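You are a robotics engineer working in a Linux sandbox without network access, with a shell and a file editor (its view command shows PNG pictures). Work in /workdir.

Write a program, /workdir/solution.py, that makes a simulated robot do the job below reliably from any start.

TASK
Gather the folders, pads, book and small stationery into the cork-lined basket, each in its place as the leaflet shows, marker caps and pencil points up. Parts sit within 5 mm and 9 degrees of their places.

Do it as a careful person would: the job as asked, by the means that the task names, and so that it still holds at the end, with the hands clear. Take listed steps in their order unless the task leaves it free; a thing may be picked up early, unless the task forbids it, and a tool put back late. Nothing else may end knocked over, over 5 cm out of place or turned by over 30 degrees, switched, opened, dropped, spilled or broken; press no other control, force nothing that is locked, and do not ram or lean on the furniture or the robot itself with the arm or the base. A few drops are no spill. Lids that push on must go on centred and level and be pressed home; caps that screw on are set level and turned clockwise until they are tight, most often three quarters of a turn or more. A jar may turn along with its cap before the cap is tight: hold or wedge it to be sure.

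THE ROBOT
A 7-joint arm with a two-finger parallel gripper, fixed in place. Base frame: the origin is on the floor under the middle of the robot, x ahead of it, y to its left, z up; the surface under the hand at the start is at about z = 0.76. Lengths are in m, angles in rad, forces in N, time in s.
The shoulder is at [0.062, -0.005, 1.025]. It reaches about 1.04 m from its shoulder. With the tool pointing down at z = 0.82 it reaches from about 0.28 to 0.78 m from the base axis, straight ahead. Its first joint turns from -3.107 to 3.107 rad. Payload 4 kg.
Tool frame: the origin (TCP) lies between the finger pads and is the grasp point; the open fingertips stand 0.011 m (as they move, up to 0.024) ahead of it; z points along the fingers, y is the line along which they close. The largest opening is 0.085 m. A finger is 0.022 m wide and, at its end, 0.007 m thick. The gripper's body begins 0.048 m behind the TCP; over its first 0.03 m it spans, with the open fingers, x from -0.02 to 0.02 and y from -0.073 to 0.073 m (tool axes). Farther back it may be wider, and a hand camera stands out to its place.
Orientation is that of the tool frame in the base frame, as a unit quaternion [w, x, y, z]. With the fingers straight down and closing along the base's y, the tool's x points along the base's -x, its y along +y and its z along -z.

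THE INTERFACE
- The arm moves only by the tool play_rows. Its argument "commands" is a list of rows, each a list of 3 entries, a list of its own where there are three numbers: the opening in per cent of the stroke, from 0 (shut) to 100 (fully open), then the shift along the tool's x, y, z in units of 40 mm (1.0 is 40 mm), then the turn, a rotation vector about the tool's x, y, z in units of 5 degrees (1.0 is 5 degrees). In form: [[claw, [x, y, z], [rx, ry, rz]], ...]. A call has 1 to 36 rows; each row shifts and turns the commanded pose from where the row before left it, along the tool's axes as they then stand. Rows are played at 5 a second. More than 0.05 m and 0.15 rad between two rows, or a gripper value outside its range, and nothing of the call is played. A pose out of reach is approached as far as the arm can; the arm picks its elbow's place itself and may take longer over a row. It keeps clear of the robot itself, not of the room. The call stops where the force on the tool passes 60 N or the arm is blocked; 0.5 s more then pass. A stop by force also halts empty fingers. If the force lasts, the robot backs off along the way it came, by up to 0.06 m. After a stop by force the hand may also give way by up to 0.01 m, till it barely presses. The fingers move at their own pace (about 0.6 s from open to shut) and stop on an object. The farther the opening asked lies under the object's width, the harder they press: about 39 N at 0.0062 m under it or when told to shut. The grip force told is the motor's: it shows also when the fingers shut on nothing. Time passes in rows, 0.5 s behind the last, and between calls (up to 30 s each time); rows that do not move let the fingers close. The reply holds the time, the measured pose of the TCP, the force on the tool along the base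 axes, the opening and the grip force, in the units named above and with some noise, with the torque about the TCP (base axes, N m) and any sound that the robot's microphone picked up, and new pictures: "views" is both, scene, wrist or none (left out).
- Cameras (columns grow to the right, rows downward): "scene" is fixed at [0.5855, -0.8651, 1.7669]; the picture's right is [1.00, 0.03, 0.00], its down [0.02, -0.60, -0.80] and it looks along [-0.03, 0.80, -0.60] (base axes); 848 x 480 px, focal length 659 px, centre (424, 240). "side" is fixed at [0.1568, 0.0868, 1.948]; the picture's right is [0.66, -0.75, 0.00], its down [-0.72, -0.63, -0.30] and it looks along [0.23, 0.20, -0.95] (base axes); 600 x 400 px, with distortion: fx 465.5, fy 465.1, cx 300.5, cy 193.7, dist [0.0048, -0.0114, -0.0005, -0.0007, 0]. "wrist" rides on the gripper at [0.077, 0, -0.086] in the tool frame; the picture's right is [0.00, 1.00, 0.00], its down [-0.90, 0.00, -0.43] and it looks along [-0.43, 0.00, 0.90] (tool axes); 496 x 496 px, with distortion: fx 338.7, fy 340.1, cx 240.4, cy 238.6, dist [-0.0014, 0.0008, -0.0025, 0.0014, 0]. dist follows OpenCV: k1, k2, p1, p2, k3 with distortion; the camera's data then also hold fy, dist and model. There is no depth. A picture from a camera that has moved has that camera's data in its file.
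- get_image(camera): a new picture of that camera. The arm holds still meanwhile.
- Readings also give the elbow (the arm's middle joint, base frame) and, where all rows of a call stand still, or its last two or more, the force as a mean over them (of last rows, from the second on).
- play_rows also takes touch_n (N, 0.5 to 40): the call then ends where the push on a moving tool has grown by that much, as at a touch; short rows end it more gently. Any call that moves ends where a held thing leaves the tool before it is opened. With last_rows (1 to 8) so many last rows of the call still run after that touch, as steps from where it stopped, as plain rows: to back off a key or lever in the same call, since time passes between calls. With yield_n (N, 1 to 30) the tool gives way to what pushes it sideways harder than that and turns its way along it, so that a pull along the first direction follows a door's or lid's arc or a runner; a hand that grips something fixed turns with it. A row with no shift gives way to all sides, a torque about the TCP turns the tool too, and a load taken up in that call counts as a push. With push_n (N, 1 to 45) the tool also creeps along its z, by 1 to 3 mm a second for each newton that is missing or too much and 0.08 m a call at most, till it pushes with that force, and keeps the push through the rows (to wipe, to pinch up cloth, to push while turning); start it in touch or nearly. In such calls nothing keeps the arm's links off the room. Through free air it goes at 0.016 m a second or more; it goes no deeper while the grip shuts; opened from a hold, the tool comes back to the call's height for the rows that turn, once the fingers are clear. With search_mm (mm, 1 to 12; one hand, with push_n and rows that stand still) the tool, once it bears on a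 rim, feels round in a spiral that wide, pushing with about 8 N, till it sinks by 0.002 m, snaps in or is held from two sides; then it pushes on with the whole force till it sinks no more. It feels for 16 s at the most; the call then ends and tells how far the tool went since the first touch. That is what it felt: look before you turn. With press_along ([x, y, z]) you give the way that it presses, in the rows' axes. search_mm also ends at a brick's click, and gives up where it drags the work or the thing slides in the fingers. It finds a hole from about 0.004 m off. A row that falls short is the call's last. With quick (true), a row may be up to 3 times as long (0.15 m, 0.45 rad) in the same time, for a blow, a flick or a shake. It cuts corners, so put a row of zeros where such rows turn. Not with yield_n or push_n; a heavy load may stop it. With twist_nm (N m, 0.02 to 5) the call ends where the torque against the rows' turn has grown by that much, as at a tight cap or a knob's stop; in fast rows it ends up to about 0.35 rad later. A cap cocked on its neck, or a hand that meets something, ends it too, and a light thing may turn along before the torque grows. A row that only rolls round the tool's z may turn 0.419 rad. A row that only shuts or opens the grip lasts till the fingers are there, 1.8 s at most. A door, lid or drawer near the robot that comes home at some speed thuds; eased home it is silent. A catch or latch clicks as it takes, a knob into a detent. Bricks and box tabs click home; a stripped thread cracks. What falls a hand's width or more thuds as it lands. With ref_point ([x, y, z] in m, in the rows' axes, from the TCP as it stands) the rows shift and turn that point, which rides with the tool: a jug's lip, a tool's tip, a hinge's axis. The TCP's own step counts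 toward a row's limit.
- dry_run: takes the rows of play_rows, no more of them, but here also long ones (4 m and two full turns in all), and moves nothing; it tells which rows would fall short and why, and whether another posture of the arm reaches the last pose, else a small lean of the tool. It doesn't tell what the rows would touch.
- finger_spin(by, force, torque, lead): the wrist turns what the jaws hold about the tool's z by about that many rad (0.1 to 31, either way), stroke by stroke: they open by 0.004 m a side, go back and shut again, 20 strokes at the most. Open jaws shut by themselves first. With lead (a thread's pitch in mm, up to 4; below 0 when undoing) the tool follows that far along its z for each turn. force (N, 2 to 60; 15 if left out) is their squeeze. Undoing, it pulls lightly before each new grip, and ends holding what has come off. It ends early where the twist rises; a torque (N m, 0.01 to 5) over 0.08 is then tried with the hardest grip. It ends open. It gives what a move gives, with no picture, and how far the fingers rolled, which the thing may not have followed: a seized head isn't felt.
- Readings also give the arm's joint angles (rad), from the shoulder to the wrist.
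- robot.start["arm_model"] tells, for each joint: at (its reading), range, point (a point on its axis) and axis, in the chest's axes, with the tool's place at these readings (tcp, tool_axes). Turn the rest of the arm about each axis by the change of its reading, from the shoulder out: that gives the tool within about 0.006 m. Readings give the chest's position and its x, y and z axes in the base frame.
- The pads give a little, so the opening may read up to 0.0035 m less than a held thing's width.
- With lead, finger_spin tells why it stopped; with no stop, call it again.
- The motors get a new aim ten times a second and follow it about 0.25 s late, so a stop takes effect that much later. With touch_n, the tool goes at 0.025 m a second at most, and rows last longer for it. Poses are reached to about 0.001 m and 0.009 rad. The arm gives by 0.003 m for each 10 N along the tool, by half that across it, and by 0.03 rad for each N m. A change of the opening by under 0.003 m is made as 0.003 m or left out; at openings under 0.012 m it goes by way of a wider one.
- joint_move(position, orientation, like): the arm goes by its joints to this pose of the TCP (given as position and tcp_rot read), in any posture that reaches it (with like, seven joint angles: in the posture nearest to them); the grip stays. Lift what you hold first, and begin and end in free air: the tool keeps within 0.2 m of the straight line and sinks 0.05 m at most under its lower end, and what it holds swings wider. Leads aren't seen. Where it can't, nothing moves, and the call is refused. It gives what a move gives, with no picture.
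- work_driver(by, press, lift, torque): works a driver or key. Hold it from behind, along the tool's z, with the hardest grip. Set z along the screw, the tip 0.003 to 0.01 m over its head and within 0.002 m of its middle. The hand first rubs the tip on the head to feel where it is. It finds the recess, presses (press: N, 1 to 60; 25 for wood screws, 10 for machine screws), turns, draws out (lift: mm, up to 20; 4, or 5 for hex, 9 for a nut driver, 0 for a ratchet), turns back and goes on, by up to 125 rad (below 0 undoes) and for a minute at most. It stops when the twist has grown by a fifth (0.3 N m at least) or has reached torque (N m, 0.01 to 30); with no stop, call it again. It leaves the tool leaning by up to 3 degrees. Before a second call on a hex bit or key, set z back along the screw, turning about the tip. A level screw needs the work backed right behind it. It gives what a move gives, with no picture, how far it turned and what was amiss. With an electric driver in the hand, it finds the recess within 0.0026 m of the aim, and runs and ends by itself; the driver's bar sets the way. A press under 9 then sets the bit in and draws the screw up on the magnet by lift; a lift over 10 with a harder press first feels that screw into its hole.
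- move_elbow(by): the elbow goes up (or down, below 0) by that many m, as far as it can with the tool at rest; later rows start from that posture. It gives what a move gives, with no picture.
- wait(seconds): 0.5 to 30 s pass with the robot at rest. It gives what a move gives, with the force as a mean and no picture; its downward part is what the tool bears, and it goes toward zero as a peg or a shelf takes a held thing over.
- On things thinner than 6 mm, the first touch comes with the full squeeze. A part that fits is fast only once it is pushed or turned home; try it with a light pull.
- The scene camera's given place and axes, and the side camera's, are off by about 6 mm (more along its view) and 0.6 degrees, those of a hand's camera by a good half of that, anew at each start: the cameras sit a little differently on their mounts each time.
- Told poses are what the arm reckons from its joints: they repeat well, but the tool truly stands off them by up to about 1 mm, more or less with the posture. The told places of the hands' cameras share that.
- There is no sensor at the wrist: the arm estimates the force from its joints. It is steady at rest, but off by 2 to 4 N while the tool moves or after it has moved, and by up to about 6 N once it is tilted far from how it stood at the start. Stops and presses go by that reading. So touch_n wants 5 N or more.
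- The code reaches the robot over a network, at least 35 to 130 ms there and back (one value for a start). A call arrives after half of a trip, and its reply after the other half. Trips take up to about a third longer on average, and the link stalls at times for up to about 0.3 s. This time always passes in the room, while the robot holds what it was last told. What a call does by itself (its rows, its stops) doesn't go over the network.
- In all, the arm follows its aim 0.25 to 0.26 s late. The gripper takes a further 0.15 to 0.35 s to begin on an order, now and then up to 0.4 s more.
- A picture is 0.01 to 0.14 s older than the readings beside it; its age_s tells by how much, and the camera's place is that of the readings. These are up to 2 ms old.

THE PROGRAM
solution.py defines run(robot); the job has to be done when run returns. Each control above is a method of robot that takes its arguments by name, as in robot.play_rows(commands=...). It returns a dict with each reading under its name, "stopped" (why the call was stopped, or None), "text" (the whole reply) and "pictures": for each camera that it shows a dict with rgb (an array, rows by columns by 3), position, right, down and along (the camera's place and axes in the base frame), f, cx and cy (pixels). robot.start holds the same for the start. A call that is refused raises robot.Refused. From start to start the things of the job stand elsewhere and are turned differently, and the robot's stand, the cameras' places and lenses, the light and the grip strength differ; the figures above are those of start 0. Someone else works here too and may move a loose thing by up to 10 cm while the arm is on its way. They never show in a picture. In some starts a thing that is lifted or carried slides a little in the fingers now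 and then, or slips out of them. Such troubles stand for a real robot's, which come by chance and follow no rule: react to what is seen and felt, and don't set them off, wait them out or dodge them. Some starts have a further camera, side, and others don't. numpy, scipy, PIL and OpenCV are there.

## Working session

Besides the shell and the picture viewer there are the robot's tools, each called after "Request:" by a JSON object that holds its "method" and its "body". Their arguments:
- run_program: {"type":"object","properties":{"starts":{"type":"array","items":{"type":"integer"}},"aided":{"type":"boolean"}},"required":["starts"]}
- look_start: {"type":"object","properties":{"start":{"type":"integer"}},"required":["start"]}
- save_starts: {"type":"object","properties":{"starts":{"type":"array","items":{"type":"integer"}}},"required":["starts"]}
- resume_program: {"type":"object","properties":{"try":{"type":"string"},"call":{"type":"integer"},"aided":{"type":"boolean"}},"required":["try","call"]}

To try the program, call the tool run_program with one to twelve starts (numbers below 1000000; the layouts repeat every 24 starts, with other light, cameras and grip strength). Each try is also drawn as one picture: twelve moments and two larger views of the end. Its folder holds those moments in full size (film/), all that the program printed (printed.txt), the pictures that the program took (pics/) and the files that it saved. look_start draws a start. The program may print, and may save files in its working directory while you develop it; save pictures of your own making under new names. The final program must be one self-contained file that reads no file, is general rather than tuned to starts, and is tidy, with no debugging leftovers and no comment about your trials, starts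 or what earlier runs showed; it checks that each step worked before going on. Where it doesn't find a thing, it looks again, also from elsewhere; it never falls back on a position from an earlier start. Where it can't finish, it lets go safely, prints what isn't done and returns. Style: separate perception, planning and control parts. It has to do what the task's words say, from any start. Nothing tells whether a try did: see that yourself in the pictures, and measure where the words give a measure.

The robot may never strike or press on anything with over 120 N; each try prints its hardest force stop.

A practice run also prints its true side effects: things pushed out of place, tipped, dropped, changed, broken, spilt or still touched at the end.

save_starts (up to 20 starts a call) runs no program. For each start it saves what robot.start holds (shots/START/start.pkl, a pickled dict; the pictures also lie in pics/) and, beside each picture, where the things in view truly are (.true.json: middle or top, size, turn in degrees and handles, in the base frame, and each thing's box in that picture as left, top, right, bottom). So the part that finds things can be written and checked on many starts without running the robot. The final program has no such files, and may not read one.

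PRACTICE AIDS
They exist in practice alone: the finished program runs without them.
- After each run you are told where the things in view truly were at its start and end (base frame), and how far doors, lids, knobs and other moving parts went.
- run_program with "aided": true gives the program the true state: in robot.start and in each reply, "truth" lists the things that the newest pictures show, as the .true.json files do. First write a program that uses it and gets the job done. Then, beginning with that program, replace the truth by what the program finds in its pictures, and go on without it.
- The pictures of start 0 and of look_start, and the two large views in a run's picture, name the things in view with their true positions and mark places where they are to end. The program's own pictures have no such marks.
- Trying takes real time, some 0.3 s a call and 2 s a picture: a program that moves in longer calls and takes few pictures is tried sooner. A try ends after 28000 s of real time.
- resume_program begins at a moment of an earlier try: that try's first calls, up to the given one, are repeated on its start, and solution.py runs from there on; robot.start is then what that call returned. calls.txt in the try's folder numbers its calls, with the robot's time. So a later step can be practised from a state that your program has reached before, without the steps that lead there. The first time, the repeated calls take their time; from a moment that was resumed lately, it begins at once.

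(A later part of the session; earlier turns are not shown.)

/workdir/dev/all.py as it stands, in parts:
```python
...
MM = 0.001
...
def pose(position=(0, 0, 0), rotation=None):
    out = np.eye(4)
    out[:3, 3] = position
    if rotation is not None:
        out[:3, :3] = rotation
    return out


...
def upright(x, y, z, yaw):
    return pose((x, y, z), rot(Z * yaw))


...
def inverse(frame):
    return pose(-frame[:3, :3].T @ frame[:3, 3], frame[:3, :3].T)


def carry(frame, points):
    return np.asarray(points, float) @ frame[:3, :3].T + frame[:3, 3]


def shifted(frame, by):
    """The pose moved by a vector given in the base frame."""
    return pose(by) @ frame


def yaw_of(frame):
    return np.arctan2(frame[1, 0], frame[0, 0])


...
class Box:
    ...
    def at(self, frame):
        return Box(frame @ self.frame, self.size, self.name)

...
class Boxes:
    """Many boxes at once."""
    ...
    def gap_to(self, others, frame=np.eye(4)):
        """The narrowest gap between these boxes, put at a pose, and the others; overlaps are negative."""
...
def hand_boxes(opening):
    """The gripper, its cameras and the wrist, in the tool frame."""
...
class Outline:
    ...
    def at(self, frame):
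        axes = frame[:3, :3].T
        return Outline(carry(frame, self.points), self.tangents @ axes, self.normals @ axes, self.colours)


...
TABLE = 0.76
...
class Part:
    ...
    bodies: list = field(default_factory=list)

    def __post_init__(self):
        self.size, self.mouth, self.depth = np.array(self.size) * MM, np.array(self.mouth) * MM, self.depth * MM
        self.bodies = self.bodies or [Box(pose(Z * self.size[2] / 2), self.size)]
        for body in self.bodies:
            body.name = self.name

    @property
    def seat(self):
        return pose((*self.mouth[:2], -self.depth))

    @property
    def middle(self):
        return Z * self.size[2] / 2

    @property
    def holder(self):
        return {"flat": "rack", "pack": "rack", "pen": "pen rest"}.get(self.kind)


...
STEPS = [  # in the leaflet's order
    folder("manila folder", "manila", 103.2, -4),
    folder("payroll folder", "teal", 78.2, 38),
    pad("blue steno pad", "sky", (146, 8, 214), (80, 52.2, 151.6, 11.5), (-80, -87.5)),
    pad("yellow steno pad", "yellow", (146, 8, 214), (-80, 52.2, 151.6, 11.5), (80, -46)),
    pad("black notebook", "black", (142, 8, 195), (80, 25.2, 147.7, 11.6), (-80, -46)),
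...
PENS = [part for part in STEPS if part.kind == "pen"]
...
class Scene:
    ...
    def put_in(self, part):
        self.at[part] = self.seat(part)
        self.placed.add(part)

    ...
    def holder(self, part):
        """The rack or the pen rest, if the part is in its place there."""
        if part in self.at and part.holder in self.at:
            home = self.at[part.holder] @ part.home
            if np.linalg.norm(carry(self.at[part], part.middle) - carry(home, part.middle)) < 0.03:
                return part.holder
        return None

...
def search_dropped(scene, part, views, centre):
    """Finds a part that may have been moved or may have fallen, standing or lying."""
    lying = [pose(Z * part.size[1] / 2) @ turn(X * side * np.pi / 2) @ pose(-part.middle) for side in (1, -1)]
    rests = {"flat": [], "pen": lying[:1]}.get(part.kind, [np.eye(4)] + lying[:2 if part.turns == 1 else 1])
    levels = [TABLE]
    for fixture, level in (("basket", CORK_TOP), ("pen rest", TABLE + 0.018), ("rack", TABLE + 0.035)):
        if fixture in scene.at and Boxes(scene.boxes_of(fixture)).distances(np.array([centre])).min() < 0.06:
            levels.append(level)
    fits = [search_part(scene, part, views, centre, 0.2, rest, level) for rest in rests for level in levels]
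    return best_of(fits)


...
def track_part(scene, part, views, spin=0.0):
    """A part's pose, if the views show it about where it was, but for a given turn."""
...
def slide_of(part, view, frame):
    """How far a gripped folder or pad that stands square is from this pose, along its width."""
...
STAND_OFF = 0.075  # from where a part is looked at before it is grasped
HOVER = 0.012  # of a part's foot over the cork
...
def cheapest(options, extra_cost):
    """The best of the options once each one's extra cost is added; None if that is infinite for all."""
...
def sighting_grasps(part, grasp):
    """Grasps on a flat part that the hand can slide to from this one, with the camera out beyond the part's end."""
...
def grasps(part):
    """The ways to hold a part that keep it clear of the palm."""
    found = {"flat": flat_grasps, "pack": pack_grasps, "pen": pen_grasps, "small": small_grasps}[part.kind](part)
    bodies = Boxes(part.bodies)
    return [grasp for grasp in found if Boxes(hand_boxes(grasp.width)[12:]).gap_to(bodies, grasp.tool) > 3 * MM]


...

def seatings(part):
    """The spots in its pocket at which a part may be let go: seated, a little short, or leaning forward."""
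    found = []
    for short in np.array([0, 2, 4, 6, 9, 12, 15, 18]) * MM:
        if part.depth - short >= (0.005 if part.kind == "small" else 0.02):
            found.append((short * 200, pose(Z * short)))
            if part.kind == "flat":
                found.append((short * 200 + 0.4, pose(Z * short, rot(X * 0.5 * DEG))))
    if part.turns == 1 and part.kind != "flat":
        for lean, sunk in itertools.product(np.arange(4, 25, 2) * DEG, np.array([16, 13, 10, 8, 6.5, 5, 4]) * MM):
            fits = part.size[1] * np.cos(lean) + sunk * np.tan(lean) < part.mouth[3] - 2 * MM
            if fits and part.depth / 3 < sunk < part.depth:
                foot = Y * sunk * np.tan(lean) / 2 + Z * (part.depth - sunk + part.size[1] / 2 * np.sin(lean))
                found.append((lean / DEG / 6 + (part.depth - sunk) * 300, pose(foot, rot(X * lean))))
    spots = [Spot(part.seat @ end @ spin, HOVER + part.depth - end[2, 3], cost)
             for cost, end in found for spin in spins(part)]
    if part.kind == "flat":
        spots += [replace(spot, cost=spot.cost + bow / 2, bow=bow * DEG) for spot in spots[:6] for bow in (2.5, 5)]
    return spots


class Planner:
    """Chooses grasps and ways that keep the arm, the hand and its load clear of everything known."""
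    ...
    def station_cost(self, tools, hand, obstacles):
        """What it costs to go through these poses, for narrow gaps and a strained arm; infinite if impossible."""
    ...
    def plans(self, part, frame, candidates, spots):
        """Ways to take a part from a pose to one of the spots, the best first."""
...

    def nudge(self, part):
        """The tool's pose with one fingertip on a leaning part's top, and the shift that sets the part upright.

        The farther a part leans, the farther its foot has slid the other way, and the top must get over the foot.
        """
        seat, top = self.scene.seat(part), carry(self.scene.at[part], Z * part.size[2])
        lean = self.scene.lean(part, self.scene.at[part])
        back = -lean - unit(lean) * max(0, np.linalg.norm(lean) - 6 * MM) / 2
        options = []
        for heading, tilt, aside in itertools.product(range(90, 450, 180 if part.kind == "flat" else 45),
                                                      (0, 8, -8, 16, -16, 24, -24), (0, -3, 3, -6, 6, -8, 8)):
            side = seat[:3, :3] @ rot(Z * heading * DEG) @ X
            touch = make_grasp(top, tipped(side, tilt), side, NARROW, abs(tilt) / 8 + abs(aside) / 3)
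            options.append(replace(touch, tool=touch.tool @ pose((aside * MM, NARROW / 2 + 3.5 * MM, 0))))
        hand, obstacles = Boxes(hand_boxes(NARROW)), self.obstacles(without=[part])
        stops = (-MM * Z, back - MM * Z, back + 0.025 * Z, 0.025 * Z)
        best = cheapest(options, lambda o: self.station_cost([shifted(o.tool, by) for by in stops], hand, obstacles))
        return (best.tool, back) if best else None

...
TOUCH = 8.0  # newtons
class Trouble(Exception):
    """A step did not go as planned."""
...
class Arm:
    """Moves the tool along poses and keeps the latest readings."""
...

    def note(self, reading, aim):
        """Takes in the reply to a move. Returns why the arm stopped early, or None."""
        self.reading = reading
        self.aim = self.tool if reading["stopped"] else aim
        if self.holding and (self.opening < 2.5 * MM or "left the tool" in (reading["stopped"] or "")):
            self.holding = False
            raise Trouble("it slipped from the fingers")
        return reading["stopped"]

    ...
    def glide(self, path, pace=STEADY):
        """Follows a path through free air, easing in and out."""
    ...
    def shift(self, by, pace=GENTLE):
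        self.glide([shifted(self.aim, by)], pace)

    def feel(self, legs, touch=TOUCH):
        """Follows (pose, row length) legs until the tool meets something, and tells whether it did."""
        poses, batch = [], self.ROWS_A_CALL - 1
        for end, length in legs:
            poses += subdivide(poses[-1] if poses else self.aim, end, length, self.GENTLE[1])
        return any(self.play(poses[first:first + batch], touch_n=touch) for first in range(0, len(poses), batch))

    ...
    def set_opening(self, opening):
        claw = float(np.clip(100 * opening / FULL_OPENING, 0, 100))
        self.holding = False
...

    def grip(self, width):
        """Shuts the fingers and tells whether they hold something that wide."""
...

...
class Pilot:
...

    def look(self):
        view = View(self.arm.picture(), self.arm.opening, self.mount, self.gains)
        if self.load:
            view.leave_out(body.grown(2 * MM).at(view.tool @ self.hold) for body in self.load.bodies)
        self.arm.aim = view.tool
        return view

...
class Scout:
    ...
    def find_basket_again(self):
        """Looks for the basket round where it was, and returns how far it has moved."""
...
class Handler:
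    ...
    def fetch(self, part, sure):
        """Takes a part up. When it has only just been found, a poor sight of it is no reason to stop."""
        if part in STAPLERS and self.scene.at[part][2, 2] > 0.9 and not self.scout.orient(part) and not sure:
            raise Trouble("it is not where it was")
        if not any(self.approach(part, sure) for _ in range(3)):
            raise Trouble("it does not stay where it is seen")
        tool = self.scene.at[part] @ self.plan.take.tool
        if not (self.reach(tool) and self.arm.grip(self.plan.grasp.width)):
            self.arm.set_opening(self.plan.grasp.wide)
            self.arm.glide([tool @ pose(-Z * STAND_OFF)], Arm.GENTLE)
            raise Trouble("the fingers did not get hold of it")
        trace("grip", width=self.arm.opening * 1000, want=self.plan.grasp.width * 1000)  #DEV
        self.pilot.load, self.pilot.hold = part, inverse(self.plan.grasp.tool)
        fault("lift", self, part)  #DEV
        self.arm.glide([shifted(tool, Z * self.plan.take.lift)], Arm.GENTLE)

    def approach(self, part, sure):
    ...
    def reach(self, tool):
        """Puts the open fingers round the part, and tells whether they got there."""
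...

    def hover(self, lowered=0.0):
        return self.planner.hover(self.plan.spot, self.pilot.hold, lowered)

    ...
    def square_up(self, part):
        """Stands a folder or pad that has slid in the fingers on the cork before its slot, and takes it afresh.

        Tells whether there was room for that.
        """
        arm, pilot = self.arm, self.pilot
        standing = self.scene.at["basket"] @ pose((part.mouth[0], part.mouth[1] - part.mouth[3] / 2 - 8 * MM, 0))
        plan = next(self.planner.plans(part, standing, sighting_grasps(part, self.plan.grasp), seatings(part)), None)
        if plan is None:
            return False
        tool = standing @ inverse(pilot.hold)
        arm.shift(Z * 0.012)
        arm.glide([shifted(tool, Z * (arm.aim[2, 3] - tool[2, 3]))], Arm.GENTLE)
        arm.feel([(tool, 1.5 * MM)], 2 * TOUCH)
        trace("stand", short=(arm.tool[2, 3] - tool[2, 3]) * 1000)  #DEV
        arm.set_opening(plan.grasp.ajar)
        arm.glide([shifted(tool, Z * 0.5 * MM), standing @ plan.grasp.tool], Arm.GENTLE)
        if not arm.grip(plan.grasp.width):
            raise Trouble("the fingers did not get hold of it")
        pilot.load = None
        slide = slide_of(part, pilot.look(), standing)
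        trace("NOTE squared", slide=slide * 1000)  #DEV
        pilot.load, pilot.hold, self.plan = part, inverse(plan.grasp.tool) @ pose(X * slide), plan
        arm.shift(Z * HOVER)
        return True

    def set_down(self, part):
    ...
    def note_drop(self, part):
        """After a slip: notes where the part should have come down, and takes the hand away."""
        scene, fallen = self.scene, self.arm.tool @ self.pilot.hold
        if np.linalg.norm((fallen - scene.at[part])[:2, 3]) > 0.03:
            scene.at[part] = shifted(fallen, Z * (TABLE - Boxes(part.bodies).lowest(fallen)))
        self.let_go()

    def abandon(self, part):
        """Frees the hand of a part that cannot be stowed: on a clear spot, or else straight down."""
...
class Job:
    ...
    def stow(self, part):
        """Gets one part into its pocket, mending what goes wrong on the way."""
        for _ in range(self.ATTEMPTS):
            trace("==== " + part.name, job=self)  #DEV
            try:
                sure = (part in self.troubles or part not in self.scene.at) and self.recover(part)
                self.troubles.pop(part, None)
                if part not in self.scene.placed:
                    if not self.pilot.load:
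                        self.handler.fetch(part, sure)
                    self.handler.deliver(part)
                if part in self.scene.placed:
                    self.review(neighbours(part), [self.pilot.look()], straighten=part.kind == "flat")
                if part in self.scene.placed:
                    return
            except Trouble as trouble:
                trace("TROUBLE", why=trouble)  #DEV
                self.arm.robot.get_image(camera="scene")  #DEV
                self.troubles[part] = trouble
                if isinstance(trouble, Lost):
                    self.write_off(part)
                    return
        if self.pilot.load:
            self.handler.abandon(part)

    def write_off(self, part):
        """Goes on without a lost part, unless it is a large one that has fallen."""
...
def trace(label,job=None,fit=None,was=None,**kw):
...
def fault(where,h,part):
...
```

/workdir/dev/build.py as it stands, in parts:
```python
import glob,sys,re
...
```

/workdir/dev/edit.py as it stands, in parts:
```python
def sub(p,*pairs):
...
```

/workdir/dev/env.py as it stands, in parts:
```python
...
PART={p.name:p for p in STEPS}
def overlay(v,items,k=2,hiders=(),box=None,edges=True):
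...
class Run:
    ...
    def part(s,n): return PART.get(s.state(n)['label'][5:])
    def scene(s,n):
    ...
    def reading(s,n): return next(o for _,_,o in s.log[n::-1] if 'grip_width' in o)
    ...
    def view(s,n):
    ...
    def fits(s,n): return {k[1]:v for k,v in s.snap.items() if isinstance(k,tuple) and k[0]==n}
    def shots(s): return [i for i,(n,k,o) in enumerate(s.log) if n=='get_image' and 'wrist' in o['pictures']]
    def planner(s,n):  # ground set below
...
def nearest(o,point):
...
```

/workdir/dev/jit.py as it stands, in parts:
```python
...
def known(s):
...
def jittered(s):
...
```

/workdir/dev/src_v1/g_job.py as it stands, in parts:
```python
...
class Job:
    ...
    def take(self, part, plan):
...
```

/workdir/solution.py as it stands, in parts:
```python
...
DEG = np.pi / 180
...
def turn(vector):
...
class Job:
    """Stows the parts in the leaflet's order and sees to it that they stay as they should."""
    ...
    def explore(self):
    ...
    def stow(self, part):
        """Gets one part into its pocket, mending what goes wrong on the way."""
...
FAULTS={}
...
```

```bash
cd /workdir/dev; cat t44.py; python3 t44.py 017 018 | tail -40 | cut -c1-150; cat faults.py
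```

```text
from env import *
for d in sorted(sum([glob.glob(f'/workdir/runs/{a}*') for a in sys.argv[1:]],[])):
    if not os.path.exists(d+'/snap.pkl') or d.endswith('018_start105'): continue
    R=Run(d.split('/')[-1]);T=open(d+'/trace.txt').read().splitlines();out=[]
    for l in T:
        if 'NOTE nudge' in l and 'pencil' not in l and 'marker' not in l:
            n=int(l.split()[0]);p=PART[l.split('part ')[1].split(' met')[0]];met='met True' in l;E=R.scene(n).at['basket']
            yaw=np.round(yaw_of(E)/(15*DEG))*15*DEG;loc=rot(Z*yaw).T@E[:3,3];B=upright(*(rot(Z*yaw)@(np.round(loc/.01)*.01))[:2],CORK_TOP,yaw);S=inverse(B@p.seat)
            def st(i):
                o=R.log[i][2];t=nearest(o,carry(B@p.seat,p.middle));return '%+.0f/%d'%(carry(S,t['centre'])[1]*1000,t['tilt'])
            k=n+1+met;ty=lambda i:carry(S,R.log[i][2]['position'])[1]*1000
            out.append('%s %s>%s>%s>%s (%+.1f F%.0f)'%(p.name[:3],st(n-1),st(n),st(k),st(k+2),ty(k)-ty(n),R.log[k][2]['wrist_force'][2]))
    if out: print(d[-11:],' | '.join(out[:6]))
017_start55 man -3/1>-3/1>+1/1>-3/1 (+7.8 F4) | man -3/1>-3/1>+2/1>-3/1 (+9.4 F3) | man -3/1>-3/1>+1/1>+5/3 (+8.7 F2) | man +5/3>+5/3>-0/0>-1/0 (-9.4 
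017_start73 yel -4/2>-4/2>+2/1>+5/3 (+10.3 F3) | yel +5/3>+5/3>+1/1>+5/3 (-7.5 F4) | yel +5/3>+5/3>-0/0>+5/3 (-9.7 F4) | yel +5/3>+5/3>-0/0>-1/0 (-10.
017_start74 yel -5/4>-5/3>+2/1>+1/0 (+15.9 F7) | bla -4/2>-4/2>+1/0>+3/2 (+9.6 F5) | bla +3/2>+3/2>+0/0>+4/2 (-6.3 F4) | bla +4/2>+4/2>-0/0>-0/0 (-7.6
017_start75 pay -4/2>-3/2>+1/1>+4/2 (+9.2 F5) | pay +4/2>+4/2>-0/0>+4/3 (-7.9 F5) | pay +4/3>+4/3>-0/0>-4/2 (-9.6 F6) | pay -4/2>-4/2>+1/1>+5/3 (+8.7 
017_start76 yel -6/4>-6/4>+2/0>+1/0 (+14.5 F2) | blu +6/4>+6/4>-3/1>-1/0 (-17.8 F4)
017_start80 blu -5/3>-5/3>+0/0>-5/3 (+11.5 F2) | blu -5/3>-5/3>+2/0>+0/0 (+13.4 F6) | bla -4/3>-4/3>+1/0>-5/3 (+10.0 F3) | bla -5/3>-4/3>+1/0>+1/0 (+1
017_start81 blu -7/4>-6/4>+3/0>+1/0 (+17.0 F6) | yel -4/2>-4/2>-0/0>-0/0 (+8.3 F2)
18_start104 yel +5/3>+5/3>-3/1>-1/0 (-16.2 F5)
018_start77 pay -5/3>-5/3>+2/0>+1/0 (+14.7 F8)
018_start78 bla +5/4>+5/4>-2/1>-1/0 (-15.8 F1)
018_start79 pay -5/3>-5/3>+1/0>+1/0 (+11.7 F6) | yel +4/2>+4/2>-0/0>-4/2 (-7.1 F6) | yel -4/2>-4/2>+1/0>+4/2 (+9.8 F6) | yel +4/2>+4/2>-0/0>-5/3 (-10.
018_start82 blu -6/4>-6/4>+2/0>+1/0 (+16.7 F4) | red -4/2>-4/2>+1/1>-0/0 (+8.5 F3)
018_start96 blu -5/2>-5/3>-0/0>-5/3 (+10.2 F3) | blu -5/3>-5/3>+2/1>+0/0 (+14.2 F3)
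018_start97 bla -4/3>-4/3>-0/0>+1/0 (+8.6 F3) | red -6/5>-6/5>+2/0>+2/0 (+15.2 F4)
018_start98 yel +4/2>+4/3>-1/0>-1/0 (-9.7 F4)
def _drop(height):
    def f(h,part):
        arm,sc=h.arm,h.scene;r=np.random.default_rng(int(abs(arm.reading['time'])*10));U=r.uniform
        tool=arm.aim;arm.glide([shifted(tool,Z*.03)],Arm.GENTLE);ob=Boxes(ROOM[1:]+sc.boxes([part]));now=sc.at[part];c0=carry(now,part.middle)
        for _ in range(3000):
            c=c0+r.normal(0,.09,3);c[2]=c0[2];f=pose(c)@turn(Z*U(-1.5,1.5))@pose(-c0)@now
            f=shifted(f,Z*(TABLE-Boxes(part.bodies).lowest(f)))
            goal=shifted(f,Z*height)@inverse(h.pilot.hold)
            if Boxes(part.bodies).gap_to(ob,f)>.02 and sc.ground.find_simplex(c[:2])>=0 and h.planner.station_cost([goal],Boxes(hand_boxes(.06)),h.planner.obstacles([part]))<2 and any(h.pilot.ways(goal)): break
        h.pilot.go(goal);arm.set_opening(h.plan.grasp.wide);arm.set_opening(0)
        raise Trouble('it slipped from the fingers')
    return f
for _n,_h in [('left pencil',.08),('right pencil',.12),('red marker',.1),('yellow stapler',.06),('teal charger',.08),('glue stick',.08),('staple box',.06)]: FAULTS['lift',_n]=[_drop(_h)]
def _run(self):
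    self.explore();todo=[p for p in STEPS if p.name in('left pencil','right pencil','red marker','yellow stapler','red stapler','teal charger','glue stick','staple box')]
    self.ATTEMPTS=5
    for part in todo: self.stow(part)
    self.review(todo,self.scout.overview());trace("==== end", job=self)
Job.run=_run
Job.report=lambda self:print({p.name:str(t) for p,t in self.troubles.items()})
```

```bash
cd /workdir/dev; cat > t47.py <<'E'
from env import *
R=Run('018_start77');p=PART['blue marker']
S=[n for n in R.shots() if 364<n<=372];V=[R.view(n) for n in S];sc=R.scene(366)
def show(l,f): print(l,np.round(carry(f.frame,p.middle),4),'axis',np.round(f.frame[:3,2],3),'sup %.2f n %d'%(f.support,f.count))
for n in (358,363,372,378,381,383,388,427):
    t=nearest(R.reading(n),carry(sc.at[p],p.middle)) ;print(n,t)
print('home',carry(sc.at[p],p.middle),sc.at[p][:3,2])
show('track',track_part(sc,p,V))
f=search_dropped(sc,p,V,carry(sc.at[p],p.middle));show('loose',f)
for n in (376,378):
    fr=R.fits(n);k=list(fr)[0];print(k,carry(fr[k][0],p.middle),fr[k][0][:3,2])
sc.at[p]=f.frame
for n in (376,378):
    g=track_part(sc,p,[R.view(n)]);show('then',g);sc.at[p]=g.frame
ims=[overlay(v,[(p.shape,f.frame)],2,box=(carry(f.frame,p.middle),110)) for v in V]
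cv2.imwrite('/tmp/a.png',np.hstack(ims))
E
python3 t47.py
```

```text
358 {'name': 'flip chart marker', 'centre': [0.535, -0.407, 0.783], 'size': [0.016, 0.016, 0.136], 'yaw': -90.0, 'tilt': 90, 'foot_top_z': [0.773, 0.792]}
363 {'name': 'flip chart marker', 'centre': [0.52, -0.371, 0.775], 'size': [0.016, 0.016, 0.136], 'yaw': -126.0, 'tilt': 83, 'foot_top_z': [0.758, 0.792]}
372 {'name': 'flip chart marker', 'centre': [0.52, -0.371, 0.775], 'size': [0.016, 0.016, 0.136], 'yaw': -126.0, 'tilt': 83, 'foot_top_z': [0.758, 0.792]}
378 {'name': 'flip chart marker', 'centre': [0.52, -0.371, 0.775], 'size': [0.016, 0.016, 0.136], 'yaw': -126.0, 'tilt': 83, 'foot_top_z': [0.758, 0.792]}
381 {'name': 'flip chart marker', 'centre': [0.52, -0.37, 0.775], 'size': [0.016, 0.016, 0.136], 'yaw': -126.0, 'tilt': 83, 'foot_top_z': [0.758, 0.793]}
383 {'name': 'pencil', 'centre': [0.493, -0.267, 0.86], 'size': [0.007, 0.008, 0.175], 'yaw': -55.0, 'tilt': 0, 'foot_top_z': [0.773, 0.948]}
388 {'name': 'pencil', 'centre': [0.493, -0.267, 0.86], 'size': [0.007, 0.008, 0.175], 'yaw': -55.0, 'tilt': 0, 'foot_top_z': [0.773, 0.948]}
427 {'name': 'flip chart marker', 'centre': [0.517, -0.372, 0.775], 'size': [0.016, 0.016, 0.136], 'yaw': -124.0, 'tilt': 83, 'foot_top_z': [0.758, 0.792]}
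home [ 0.534  -0.4054  0.783 ] [ 1.     -0.0018  0.    ]
track [ 0.5478 -0.3998  0.783 ] axis [ 0.988 -0.156  0.   ] sup 0.15 n 156
loose [ 0.5188 -0.3693  0.7751] axis [ 0.823 -0.558  0.111] sup 0.91 n 159
track [ 0.5198 -0.3694  0.783 ] [ 0.8231 -0.5679  0.    ]
near [ 0.5198 -0.3695  0.783 ] [ 0.8229 -0.5682  0.    ]
then [ 0.5188 -0.3691  0.7752] axis [ 0.822 -0.559  0.111] sup 0.83 n 110
then [ 0.5194 -0.3696  0.7752] axis [ 0.822 -0.558  0.111] sup 0.77 n 118
```

View /tmp/a.png

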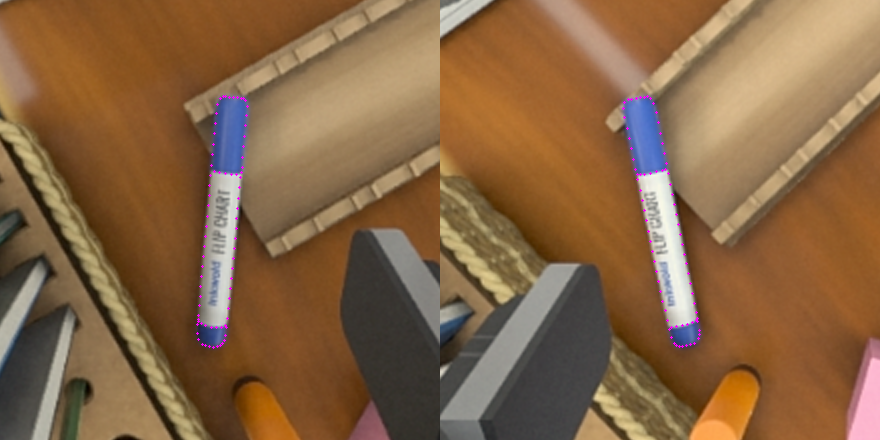

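```bash
cd /workdir/dev; cat > t48.py <<'E'
from env import *
rows={}
for d in sorted(sum([glob.glob(f'/workdir/runs/{a}*') for a in sys.argv[1:]],[])):
    if not os.path.exists(d+'/snap.pkl'): continue
    R=Run(d.split('/')[-1]);T=open(d+'/trace.txt').read().splitlines()
    for l in T:
        if ' grip width' in l:
            n=int(l.split()[0]);p=R.part(n)
            if p is None or p.holder!='rack' or n+1>=len(R.log) or (d.endswith('018_start105') and n>50): continue
            a,b=R.log[n][2],R.log[n+1][2]
            if 'wrist_force' not in b or b['stopped']: continue
            rows.setdefault(p.name,[]).append((b['wrist_force'][2],b['wrist_force'][2]-a['wrist_force'][2],(b['grip_width']-a['grip_width'])*1000,np.linalg.norm(np.array(b['moment'])-a['moment'])))
for k,r in rows.items():
    r=np.array(r);print('%-17s'%k,len(r),'min',r.min(0),'max',r.max(0))
E
python3 t48.py 015 017 018; cat edit.py
```

```text
manila folder     34 min [-5.2    -5.9     0.      0.0374] max [-0.9   -1.     0.     0.586]
payroll folder    33 min [-5.3    -6.      0.      0.0781] max [0.5    0.8    0.     0.6076]
blue steno pad    33 min [-4.7    -6.9     0.      0.0608] max [ 0.     -0.6     0.      0.6263]
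yellow steno pad  33 min [-4.3    -5.6     0.      0.0539] max [ 0.4    -0.4     0.      0.6547]
black notebook    32 min [-4.1  -5.1   0.    0.07] max [0.8    0.3    0.     0.4332]
red notebook      33 min [-4.2    -5.3     0.      0.0548] max [3.     1.3    0.     0.6156]
battery pack      36 min [-4.6    -5.1    -0.3     0.0224] max [1.2    0.2    0.     0.6097]
book              32 min [-5.4   -6.7    0.     0.086] max [-0.5    -1.3     0.      0.6827]
def sub(p,*pairs):
    p='/workdir/dev/src/'+p+'.py';s=open(p).read()
    for a,b in pairs:
        assert a in s,(p,a);s=s.replace(a,b)
    open(p,'w').write(s)
```

```bash
cd /workdir/dev; cp -r src src_018; cat > e1.py <<'E'
from edit import sub
sub('h_handler',
('''        if not (self.reach(tool) and self.arm.grip(self.plan.grasp.width)):
            self.arm.set_opening(self.plan.grasp.wide)
            self.arm.glide([tool @ pose(-Z * STAND_OFF)], Arm.GENTLE)
            raise Trouble("the fingers did not get hold of it")
        trace("grip", width=self.arm.opening * 1000, want=self.plan.grasp.width * 1000)  #DEV
        self.pilot.load, self.pilot.hold = part, inverse(self.plan.grasp.tool)
        fault("lift", self, part)  #DEV
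        self.arm.glide([shifted(tool, Z * self.plan.take.lift)], Arm.GENTLE)
''','''        gripped = self.reach(tool) and self.arm.grip(self.plan.grasp.width)
        if not (gripped and self.lift(part, tool)):
            self.arm.set_opening(self.plan.grasp.wide)
            self.pilot.load = self.pilot.hold = None
            self.arm.glide([tool @ pose(-Z * STAND_OFF)], Arm.GENTLE)
            raise Trouble("it binds in the rack" if gripped else "the fingers did not get hold of it")
'''),
('''    def hover(self, lowered=0.0):
''','''    def lift(self, part, tool):
        """Lifts the gripped part and tells whether it came free; one that takes the rack along is lowered again."""
        arm, width, racked = self.arm, self.arm.opening, self.scene.holder(part) == "rack"
        trace("grip", width=self.arm.opening * 1000, want=self.plan.grasp.width * 1000)  #DEV
        self.pilot.load, self.pilot.hold = part, inverse(self.plan.grasp.tool)
        fault("lift", self, part)  #DEV
        path = [squared(self.scene.at[part]) @ self.plan.take.tool if racked else tool]
        arm.glide(path * racked + [shifted(path[0], Z * self.plan.take.lift)], Arm.GENTLE)
        binds = racked and (arm.opening > width + MM or arm.burden > 9)
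        if binds:
            arm.feel([(path[0], 3 * MM)], 3 * TOUCH)
        return not binds

    def hover(self, lowered=0.0):
'''),
('''        """Stands a folder or pad that has slid in the fingers on the cork before its slot, and takes it afresh.

        Tells whether there was room for that.
        """
        arm, pilot = self.arm, self.pilot
        standing = self.scene.at["basket"] @ pose((part.mouth[0], part.mouth[1] - part.mouth[3] / 2 - 8 * MM, 0))
        plan = next(self.planner.plans(part, standing, sighting_grasps(part, self.plan.grasp), seatings(part)), None)
        if plan is None:
            return False
        tool = standing @ inverse(pilot.hold)
''','''        """Stands a folder or pad that has slid in the fingers on the cork, sights its end and takes it afresh.

        Tells whether there was room for that.
        """
        arm, pilot, grasp = self.arm, self.pilot, self.plan.grasp
        standing, sighting = self.planner.standing(part, grasp)
        if standing is None:
            return False
        tool = standing @ grasp.tool
'''),
('''        arm.set_opening(plan.grasp.ajar)
        arm.glide([shifted(tool, Z * 0.5 * MM), standing @ plan.grasp.tool], Arm.GENTLE)
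        if not arm.grip(plan.grasp.width):
            raise Trouble("the fingers did not get hold of it")
        pilot.load = None
        slide = slide_of(part, pilot.look(), standing)
        trace("NOTE squared", slide=slide * 1000)  #DEV
        pilot.load, pilot.hold, self.plan = part, inverse(plan.grasp.tool) @ pose(X * slide), plan
        arm.shift(Z * HOVER)
        return True
''','''        self.regrip([shifted(tool, Z * 0.5 * MM), standing @ sighting.tool])
        slide = slide_of(part, pilot.look(at_load=True), standing)
        trace("NOTE squared", slide=slide * 1000)  #DEV
        self.regrip([standing @ pose(X * slide) @ grasp.tool])
        arm.shift(Z * HOVER)
        return True

    def regrip(self, path):
        """Slides the fingers along a standing part, which they keep from falling, and shuts them again."""
        self.arm.set_opening(self.plan.grasp.ajar)
        self.arm.glide(path, Arm.GENTLE)
        if not self.arm.grip(self.plan.grasp.width):
            raise Trouble("the fingers did not get hold of it")
'''),
('''        if np.linalg.norm((fallen - scene.at[part])[:2, 3]) > 0.03:
''','''        if part in PENS or np.linalg.norm((fallen - scene.at[part])[:2, 3]) > 0.03:
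'''))
sub('f_control',
('''    def note(self, reading, aim):
''','''    @property
    def burden(self):
        return -self.reading["wrist_force"][2]

    def note(self, reading, aim):
'''),
('''    def look(self):
''','''    def look(self, at_load=False):
'''),
('''        if self.load:
            view.leave_out''','''        if self.load and not at_load:
            view.leave_out'''))
sub('e_planning',
('''def seatings(part):
''','''def squared(frame):
    """The pose of a part in the rack once it is set upright in its slot; drawn out aslant, it may bind."""
    return upright(*carry(frame, Z * 0.015), yaw_of(frame)) @ pose(-Z * 0.015)


def seatings(part):
'''),
('''    def nudge(self, part):
''','''    def standing(self, part, grasp):
        """A pose on the cork before its slot at which a held flat part can stand, and a sighting grasp there."""
        hand, obstacles = Boxes(hand_boxes(grasp.ajar)), self.obstacles(without=[part])
        slots = [other.mouth for other in STEPS if other.kind == "flat" and other.mouth[1] <= part.mouth[1]]
        for _, middle, _, breadth in slots:
            frame = self.scene.at["basket"] @ pose((part.mouth[0], middle - breadth / 2 - 8 * MM, 0))
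            if Boxes(part.bodies).gap_to(obstacles, shifted(frame, Z * HOVER)) < MM:
                break
            tools = [shifted(frame @ grasp.tool, Z * 2 * HOVER), frame @ grasp.tool]
            sighting = cheapest(sighting_grasps(part, grasp),
                                lambda other: self.station_cost(tools + [frame @ other.tool], hand, obstacles))
            if sighting:
                return frame, sighting
        return None, None

    def nudge(self, part):
'''))
sub('d3_scene',
('''            if np.linalg.norm(carry(self.at[part], part.middle) - carry(home, part.middle)) < 0.03:
''','''            offset = carry(self.at[part], part.middle) - carry(home, part.middle)
            if np.linalg.norm(offset) < 0.03 and abs(offset[2]) < 5 * MM:
'''),
('''("pen rest", TABLE + 0.018)''','''("pen rest", TABLE + 0.015)'''))
sub('i_job',
('''            self.handler.abandon(part)
''','''            self.handler.abandon(part)
            self.scout.find_basket_again()
'''))
E
python3 e1.py; cat > t45.py <<'E'
from jit import *
for s in map(int,sys.argv[1:]):
    k,sc=known(s) if s<100 else jittered(s);P=Planner(k,sc);out=[]
    for p in STEPS[:8]:
        if p.kind=='flat':
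            a=next(P.plans(p,sc.at[p],grasps(p),seatings(p)))
            f,g=P.standing(p,a.grasp);obs=P.obstacles([p])
            q=squared(sc.at[p])@a.take.tool
            ok=np.isfinite(P.station_cost([sc.at[p]@a.take.tool,q,shifted(q,Z*a.take.lift)],Boxes(hand_boxes(a.grasp.width)),obs))
            out.append('%s %s%s'%(p.name[:3],'NONE' if f is None else '%.0f/%.0f'%((p.mouth[1]-(inverse(sc.at['basket'])@f)[1,3])*1000,g.cost),'' if ok else ' SQ!'))
        sc.put_in(p)
    print(s,out,flush=True)
E
python3 t45.py 0 1 2 3 4 5 6 7 8 9 10 11 101 102 103 104 105 106 107 108
```

```text
0 ['man 12/0', 'pay 13/0', 'blu 14/0', 'yel 14/0', 'bla 14/0', 'red 14/0', 'boo 18/0']
1 ['man 13/0', 'pay 12/0', 'blu 14/0', 'yel 14/0', 'bla 14/0', 'red 14/0', 'boo 18/0']
2 ['man 12/0', 'pay 13/0', 'blu 14/0', 'yel 14/0', 'bla 14/0', 'red 14/0', 'boo 18/0']
3 ['man 12/0', 'pay 12/0', 'blu 14/0', 'yel 14/0', 'bla 14/0', 'red 14/0', 'boo 18/0']
4 ['man 13/0', 'pay 12/0', 'blu 14/0', 'yel 14/0', 'bla 14/0', 'red 14/0', 'boo 18/0']
5 ['man 12/0', 'pay 12/0', 'blu 14/0', 'yel 14/0', 'bla 14/0', 'red 14/0', 'boo 18/0']
6 ['man 12/0', 'pay 13/0', 'blu 14/0', 'yel 14/0', 'bla 14/0', 'red 14/0', 'boo 18/0']
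7 ['man 12/0', 'pay 12/0', 'blu 14/0', 'yel 14/0', 'bla 14/0', 'red 14/0', 'boo 18/0']
8 ['man 37/1', 'pay 12/1', 'blu 14/0', 'yel 14/0', 'bla 14/0', 'red 14/0', 'boo 18/0']
9 ['man 38/1', 'pay 13/1', 'blu 14/0', 'yel 14/0', 'bla 14/0', 'red 14/0', 'boo 18/0']
10 ['man 12/0', 'pay 12/0', 'blu 14/0', 'yel 14/0', 'bla 14/0', 'red 14/0', 'boo 18/0']Traceback (most recent call last):
  File "/workdir/dev/t45.py", line 3, in <module>
    k,sc=known(s) if s<100 else jittered(s);P=Planner(k,sc);out=[]
         ~~~~~^^^
  File "/workdir/dev/jit.py", line 6, in known
    sc=Scene();sc.at={PART.get(n,n):f for n,f in S[s].items()};return Kinematics(K[s]),finish(sc)
                                                 ~^^^
KeyError: 11
```

```bash
cd /workdir/dev; cat > e2.py <<'E'
from edit import sub
sub('h_handler',
('''        path = [squared(self.scene.at[part]) @ self.plan.take.tool if racked else tool]
        arm.glide(path * racked + [shifted(path[0], Z * self.plan.take.lift)], Arm.GENTLE)
''','''        if racked:
            tool = squared(self.scene.at[part]) @ self.plan.take.tool
        arm.glide([tool, shifted(tool, Z * self.plan.take.lift)], Arm.GENTLE)
'''),('arm.feel([(path[0], 3 * MM)], 3 * TOUCH)','arm.feel([(tool, 3 * MM)], 3 * TOUCH)'))
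E
python3 e2.py; python3 t45.py $(seq 101 130) | grep -c . ; python3 t45.py $(seq 101 130) | grep "NONE\|SQ!"; cd ..; python3 dev/build.py
```

```text
30
```

```bash
cd /workdir/dev; cat > faults2.py <<'E'
def _slide(mm,deg=0):
    def f(h,part):
        arm=h.arm;fr=h.scene.at[part];t=arm.aim
        arm.set_opening(h.plan.grasp.ajar);arm.glide([shifted(t,fr[:3,0]*mm*MM)@turn(Y*deg*DEG)],Arm.GENTLE);arm.grip(h.plan.grasp.width)
        off=inverse(t)@arm.aim;h.plan.take=replace(h.plan.take,tool=h.plan.take.tool@off)
    return f
_sq=squared
def _bind(h,part):
    global squared
    def once(frame):
        global squared
        squared=_sq;return frame@pose(Z*.015)@turn(X*-0.9*DEG)@pose(-Z*.015)
    squared=once
FAULTS['lift','manila folder']=[_slide(8,1)]
FAULTS['lift','payroll folder']=[_bind,_slide(-9,-1)]
FAULTS['lift','yellow steno pad']=[_slide(7,2)]
def _run(self):
    self.explore();todo=STEPS[:4]
    for part in todo: self.stow(part)
    trace("==== end", job=self)
Job.run=_run
Job.report=lambda self:print({p.name:str(t) for p,t in self.troubles.items()})
E
cd ..; python3 dev/build.py dev/faults2.py; tail -3 solution.py; cat dev/build.py
```

```text
    trace("==== end", job=self)
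Job.run=_run
Job.report=lambda self:print({p.name:str(t) for p,t in self.troubles.items()})
import glob,sys,re
src=''.join(open(f).read() for f in sorted(glob.glob('/workdir/dev/src/*.py')))
devsrc=src.rstrip()+'\n\n\n'+open('/workdir/dev/rec.py').read()
def load_all(g): open('/workdir/dev/all.py','w').write(devsrc); exec(compile(devsrc,'/workdir/dev/all.py','exec'),g)
if __name__=='__main__':
    if sys.argv[1:]==['final']:
        open('/workdir/solution.py','w').write(''.join(l for l in src.splitlines(True) if not l.rstrip().endswith('#DEV')).rstrip()+'\n')
    else:
        open('/workdir/solution.py','w').write(devsrc+''.join('\n\n'+open(f).read() for f in sys.argv[1:]))
    open('/workdir/dev/all.py','w').write(devsrc)
```

Request:
{"method": "run_program", "body": {"starts": [32,33], "aided": true}}

```text
start 32: the program ran to its end; ended at 553 s after 256 calls; force stops 0; side effects: none; picture: runs/019_start32/film.png
truly, at the start (base frame, m): manila folder middle [0.21, 0.66, 0.878], turned 42.0 degrees; payroll folder middle [0.182, 0.691, 0.878], turned 42.0 degrees; steno pad middle [0.3, 0.68, 0.872], turned 42.0 degrees; steno pad middle [0.21, 0.541, 0.872], turned 42.0 degrees; spiral notebook middle [0.328, 0.649, 0.862], turned 42.0 degrees; spiral notebook middle [0.182, 0.572, 0.862], turned 42.0 degrees; paperback book middle [0.342, 0.605, 0.852], turned 42.0 degrees; battery pack middle [0.231, 0.503, 0.82], turned 42.0 degrees; pencil middle [0.672, 0.14, 0.779], turned -55.0 degrees; pencil middle [0.719, 0.075, 0.779], turned -55.0 degrees; flip chart marker middle [0.696, 0.106, 0.783], turned -55.0 degrees; flip chart marker middle [0.742, 0.041, 0.783], turned -55.0 degrees; flip chart marker middle [0.65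, 0.172, 0.783], turned -55.0 degrees; stapler middle [0.445, 0.15, 0.774], turned 116.0 degrees; stapler middle [0.234, 0.34, 0.774], turned -92.0 degrees; wall charger middle [0.61, -0.045, 0.79], turned 151.0 degrees
truly, at the end (base frame, m): manila folder middle [0.557, 0.443, 0.88], turned -46.0 degrees; payroll folder middle [0.446, 0.318, 0.824], turned -46.0 degrees; steno pad middle [0.253, 0.683, 0.872], turned 43.0 degrees; steno pad middle [0.162, 0.546, 0.872], turned 43.0 degrees; spiral notebook middle [0.28, 0.654, 0.863], turned 43.0 degrees; spiral notebook middle [0.134, 0.577, 0.863], turned 43.0 degrees; paperback book middle [0.29, 0.613, 0.853], turned 43.0 degrees; battery pack middle [0.184, 0.504, 0.82], turned 43.0 degrees; pencil middle [0.672, 0.14, 0.779], turned -55.0 degrees; pencil middle [0.719, 0.075, 0.779], turned -55.0 degrees; flip chart marker middle [0.696, 0.106, 0.783], turned -55.0 degrees; flip chart marker middle [0.742, 0.041, 0.783], turned -55.0 degrees; flip chart marker middle [0.65, 0.172, 0.783], turned -55.0 degrees; stapler middle [0.445, 0.15, 0.774], turned 116.0 degrees; stapler middle [0.234, 0.34, 0.774], turned -92.0 degrees; wall charger middle [0.61, -0.045, 0.79], turned 151.0 degrees
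Stopped: the payroll folder may be lying in the way.
{'payroll folder': 'it was not found'}

start 33: the program ran to its end; ended at 502 s after 222 calls; force stops 0; side effects: none; picture: runs/019_start33/film.png
truly, at the start (base frame, m): manila folder middle [0.169, 0.637, 0.878], turned 44.0 degrees; payroll folder middle [0.14, 0.667, 0.878], turned 44.0 degrees; steno pad middle [0.259, 0.659, 0.872], turned 44.0 degrees; steno pad middle [0.172, 0.518, 0.872], turned 44.0 degrees; spiral notebook middle [0.288, 0.629, 0.862], turned 44.0 degrees; spiral notebook middle [0.143, 0.549, 0.862], turned 44.0 degrees; paperback book middle [0.302, 0.585, 0.852], turned 44.0 degrees; battery pack middle [0.194, 0.481, 0.82], turned 44.0 degrees; pencil middle [0.669, 0.215, 0.779], turned -45.0 degrees; pencil middle [0.725, 0.159, 0.779], turned -45.0 degrees; flip chart marker middle [0.698, 0.186, 0.783], turned -45.0 degrees; flip chart marker middle [0.754, 0.13, 0.783], turned -45.0 degrees; flip chart marker middle [0.641, 0.243, 0.783], turned -45.0 degrees; stapler middle [0.543, 0.146, 0.774], turned 143.0 degrees; stapler middle [0.278, 0.322, 0.774], turned -67.0 degrees; wall charger middle [0.828, 0.093, 0.79], turned -179.0 degrees
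truly, at the end (base frame, m): manila folder middle [0.518, 0.476, 0.88], turned -45.0 degrees; payroll folder middle [0.5, 0.458, 0.88], turned -45.0 degrees; steno pad middle [0.424, 0.498, 0.875], turned -45.0 degrees; steno pad middle [0.54, 0.383, 0.875], turned -45.0 degrees; spiral notebook middle [0.288, 0.629, 0.862], turned 44.0 degrees; spiral notebook middle [0.143, 0.549, 0.862], turned 44.0 degrees; paperback book middle [0.302, 0.585, 0.852], turned 44.0 degrees; battery pack middle [0.194, 0.481, 0.82], turned 44.0 degrees; pencil middle [0.669, 0.215, 0.779], turned -45.0 degrees; pencil middle [0.725, 0.159, 0.779], turned -45.0 degrees; flip chart marker middle [0.698, 0.186, 0.783], turned -45.0 degrees; flip chart marker middle [0.754, 0.13, 0.783], turned -45.0 degrees; flip chart marker middle [0.641, 0.243, 0.783], turned -45.0 degrees; stapler middle [0.543, 0.146, 0.774], turned 143.0 degrees; stapler middle [0.278, 0.322, 0.774], turned -67.0 degrees; wall charger middle [0.828, 0.093, 0.79], turned -179.0 degrees
{}
```

```bash
cd /workdir; for r in 32 33; do echo == $r; awk '/==== manila/{f=1} f' runs/019_start$r/trace.txt | grep -v "track\|near\|basket sup" | cut -c1-150 | head -75; done
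```

```text
== 32
  28 ==== manila folder t=62 wall 61 cpu 11
  28 plan cost 3.3 final True short 0.0 lean 0.0
  37 grip width 5.9 want 6.0
  37 NOTE fault lift
  48 STOP call play_rows why stopped in row 15: the force on the tool changed by as much as was ask force 0.5 -0.9 -0.6
  48 insert aside 0.0 0.0 0.0 sunk 0.9 of 48.2 stopped True
  52 stand short 10.0
  56 NOTE squared slide 22.0
  62 STOP call play_rows why stopped in row 15: the force on the tool changed by as much as was ask force 0.4 1.0 -0.6
  62 insert aside 0.0 0.0 0.0 sunk 1.4 of 48.2 stopped True
  66 stand short 1.4
  70 NOTE squared slide -16.3
  76 STOP call play_rows why stopped in row 16: the force on the tool changed by as much as was ask force 0.0 -1.3 0.4
  76 insert aside 0.0 0.0 0.0 sunk 3.6 of 48.2 stopped True
  80 stand short 0.1
  84 NOTE squared slide -3.3
  90 STOP call play_rows why stopped in row 16: the force on the tool changed by as much as was ask force -0.9 0.0 -1.3
  90 insert aside 0.0 0.0 0.0 sunk 3.3 of 48.2 stopped True
  91 TROUBLE why it does not go into its pocket
  92 ==== manila folder t=211 wall 201 cpu 15
 105 STOP call play_rows why stopped in row 16: the force on the tool changed by as much as was ask force -0.9 0.4 -0.7
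 105 insert aside 0.0 0.0 0.0 sunk 4.7 of 48.2 stopped True
 109 stand short 0.2
 113 NOTE squared slide -3.7
 119 STOP call play_rows why stopped in row 15: the force on the tool changed by as much as was ask force 0.6 0.6 -2.4
 119 insert aside 0.0 0.0 0.0 sunk 2.3 of 48.2 stopped True
 123 stand short 0.6
 127 NOTE squared slide -10.3
 133 STOP call play_rows why stopped in row 16: the force on the tool changed by as much as was ask force 0.5 0.8 -1.4
 133 insert aside 0.0 0.0 0.0 sunk 5.2 of 48.2 stopped True
 137 stand short -0.5
 141 NOTE squared slide 1.3
 147 STOP call play_rows why stopped in row 15: the force on the tool changed by as much as was ask force 1.6 0.8 0.9
 147 insert aside 0.0 0.0 0.0 sunk 2.8 of 48.2 stopped True
 148 TROUBLE why it does not go into its pocket
 149 ==== manila folder t=330 wall 311 cpu 18
 162 STOP call play_rows why stopped in row 10: the force on the tool changed by as much as was ask force 1.1 -0.4 -1.6
 162 insert aside 0.0 0.0 0.0 sunk -4.2 of 48.2 stopped True
 166 stand short 7.3
 170 NOTE squared slide -4.9
 177 insert aside 0.0 0.0 0.0 sunk 48.7 of 48.2 stopped False
 180 seated sup 0.95 n 50 part manila folder lean -0.0 -5.6 -0.0
 187 inspect sup 0.80 n 144 part manila folder lean -0.0 -1.6 -0.0
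 187 ==== payroll folder t=416 wall 416 cpu 21
 187 plan cost 3.6 final True short 4.0 lean 0.5
 196 grip width 5.9 want 6.0
 196 NOTE fault lift
 197 TROUBLE why the arm fell short of its path
 198 ==== payroll folder t=436 wall 444 cpu 22
 199 STOP call play_rows why stopped in row 8: the arm was blocked; the commanded pose is now the m force -0.1 1.0 -16.2
 199 TROUBLE why the arm was stopped
 200 ==== payroll folder t=438 wall 451 cpu 23
 200 NOTE unwind
 209 STOP call play_rows why stopped in row 4: the force on the tool changed by as much as was aske force -1.5 -2.0 1.3
 214 STOP call play_rows why stopped in row 25: the force on the tool changed by as much as was ask force -0.6 0.5 1.3
 214 stand short 17.7
 218 NOTE squared slide -11.5
 223 TROUBLE why the arm fell short of its path
 224 ==== payroll folder t=495 wall 556 cpu 31
 225 NOTE out of reach
 225 NOTE unwind
 234 STOP call play_rows why stopped in row 2: the force on the tool changed by as much as was aske force -0.7 0.4 -0.1
 239 STOP call play_rows why stopped in row 25: the force on the tool changed by as much as was ask force -1.3 0.4 0.3
 239 stand short 31.0
 242 TROUBLE why the fingers did not get hold of it
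 243 ==== payroll folder t=536 wall 629 cpu 32
 245 TROUBLE why the arm fell short of its path
 246 ==== payroll folder t=539 wall 634 cpu 33
 251 payroll folder sup 0.00 n 0 d 177.4 -666.7 -799.7 r -8.0 -19.1 44.9
 253 payroll folder sup 0.00 n 0 d 177.4 -666.7 -799.7 r -8.0 -19.1 44.9
 255 payroll folder sup 0.00 n 0 d 177.4 -666.7 -799.7 r -8.0 -19.1 44.9
 255 TROUBLE why it was not found
== 33
  31 ==== manila folder t=64 wall 66 cpu 11
  31 plan cost 4.4 final True short 0.0 lean 0.5
  40 grip width 6.0 want 6.0
  40 NOTE fault lift
  51 STOP call play_rows why stopped in row 17: the force on the tool changed by as much as was ask force 0.1 0.6 1.3
  51 insert aside 0.0 0.0 0.0 sunk 4.4 of 48.2 stopped True
  55 stand short 4.5
  59 NOTE squared slide -6.1
  65 STOP call play_rows why stopped in row 18: the force on the tool changed by as much as was ask force -0.3 0.1 0.8
  65 insert aside 0.0 0.0 0.0 sunk 7.0 of 48.2 stopped True
  69 stand short 3.5
  73 NOTE squared slide -4.9
  79 STOP call play_rows why stopped in row 19: the force on the tool changed by as much as was ask force -1.1 0.8 0.6
  81 STOP call play_rows why stopped in row 6: the force on the tool changed by as much as was aske force 0.0 -0.6 0.7
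  81 insert aside 0.0 0.0 0.0 sunk 9.3 of 48.2 stopped True
  85 stand short 3.8
  89 NOTE squared slide -7.9
  95 STOP call play_rows why stopped in row 16: the force on the tool changed by as much as was ask force 0.1 0.6 -0.5
  95 insert aside 0.0 0.0 0.0 sunk 2.2 of 48.2 stopped True
  96 TROUBLE why it does not go into its pocket
  97 ==== manila folder t=223 wall 215 cpu 21
 111 STOP call play_rows why stopped in row 19: the force on the tool changed by as much as was ask force 0.5 0.1 2.1
 111 insert aside 0.0 0.0 0.0 sunk 7.8 of 48.2 stopped True
 115 stand short 2.9
 119 NOTE squared slide -6.9
 126 insert aside 0.0 0.0 0.0 sunk 48.1 of 48.2 stopped False
 129 seated sup 0.90 n 61 part manila folder lean -0.0 -5.3 0.0
 136 inspect sup 0.82 n 145 part manila folder lean -0.0 -1.5 0.0
 136 ==== payroll folder t=312 wall 298 cpu 24
 136 plan cost 3.9 final True short 4.0 lean 0.5
 142 TROUBLE why it is not where it was
 143 ==== payroll folder t=325 wall 311 cpu 27
 148 rack sup 0.41 n 687 d 9.5 -0.1 -0.0 r 0.0 -0.0 0.1
 148 payroll folder sup 0.58 n 176 d -0.0 1.5 0.0 r 1.8 -0.0 0.1
 148 plan cost 3.9 final True short 4.0 lean 0.5
 156 grip width 6.0 want 6.0
 156 NOTE fault lift
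 164 insert aside 0.0 0.0 0.0 sunk 43.4 of 44.2 stopped False
 167 seated sup 0.79 n 55 part manila folder lean 0.0 0.5 -0.0
 167 seated sup 0.82 n 84 part payroll folder lean -0.0 -0.7 0.0
 167 ==== blue steno pad t=383 wall 382 cpu 33
 167 plan cost 2.5 final True short 9.0 lean 0.5
 175 grip width 7.9 want 8.0
 183 insert aside 0.0 0.0 0.0 sunk 38.8 of 39.2 stopped False
 186 seated sup 0.90 n 46 part payroll folder lean -0.0 -1.2 0.0
 186 seated sup 0.64 n 126 part blue steno pad lean 0.0 0.5 -0.0
 186 ==== yellow steno pad t=424 wall 442 cpu 35
 186 plan cost 3.4 final True short 12.0 lean 0.5
 194 grip width 7.9 want 8.0
 194 NOTE fault lift
 205 STOP call play_rows why stopped in row 8: the force on the tool changed by as much as was aske force -0.8 -0.7 1.0
 205 insert aside 0.0 0.0 0.0 sunk -5.9 of 36.2 stopped True
 209 stand short 7.2
 213 NOTE squared slide -12.0
 219 insert aside 0.0 0.0 0.0 sunk 35.7 of 36.2 stopped False
 222 seated sup 0.99 n 25 part payroll folder lean -0.0 -0.4 0.0
 222 seated sup 0.52 n 25 part blue steno pad lean 0.0 0.2 -0.0
 222 seated sup 0.62 n 130 part yellow steno pad lean 0.0 0.0 -0.0
 222 ==== end t=502 wall 557 cpu 38
```

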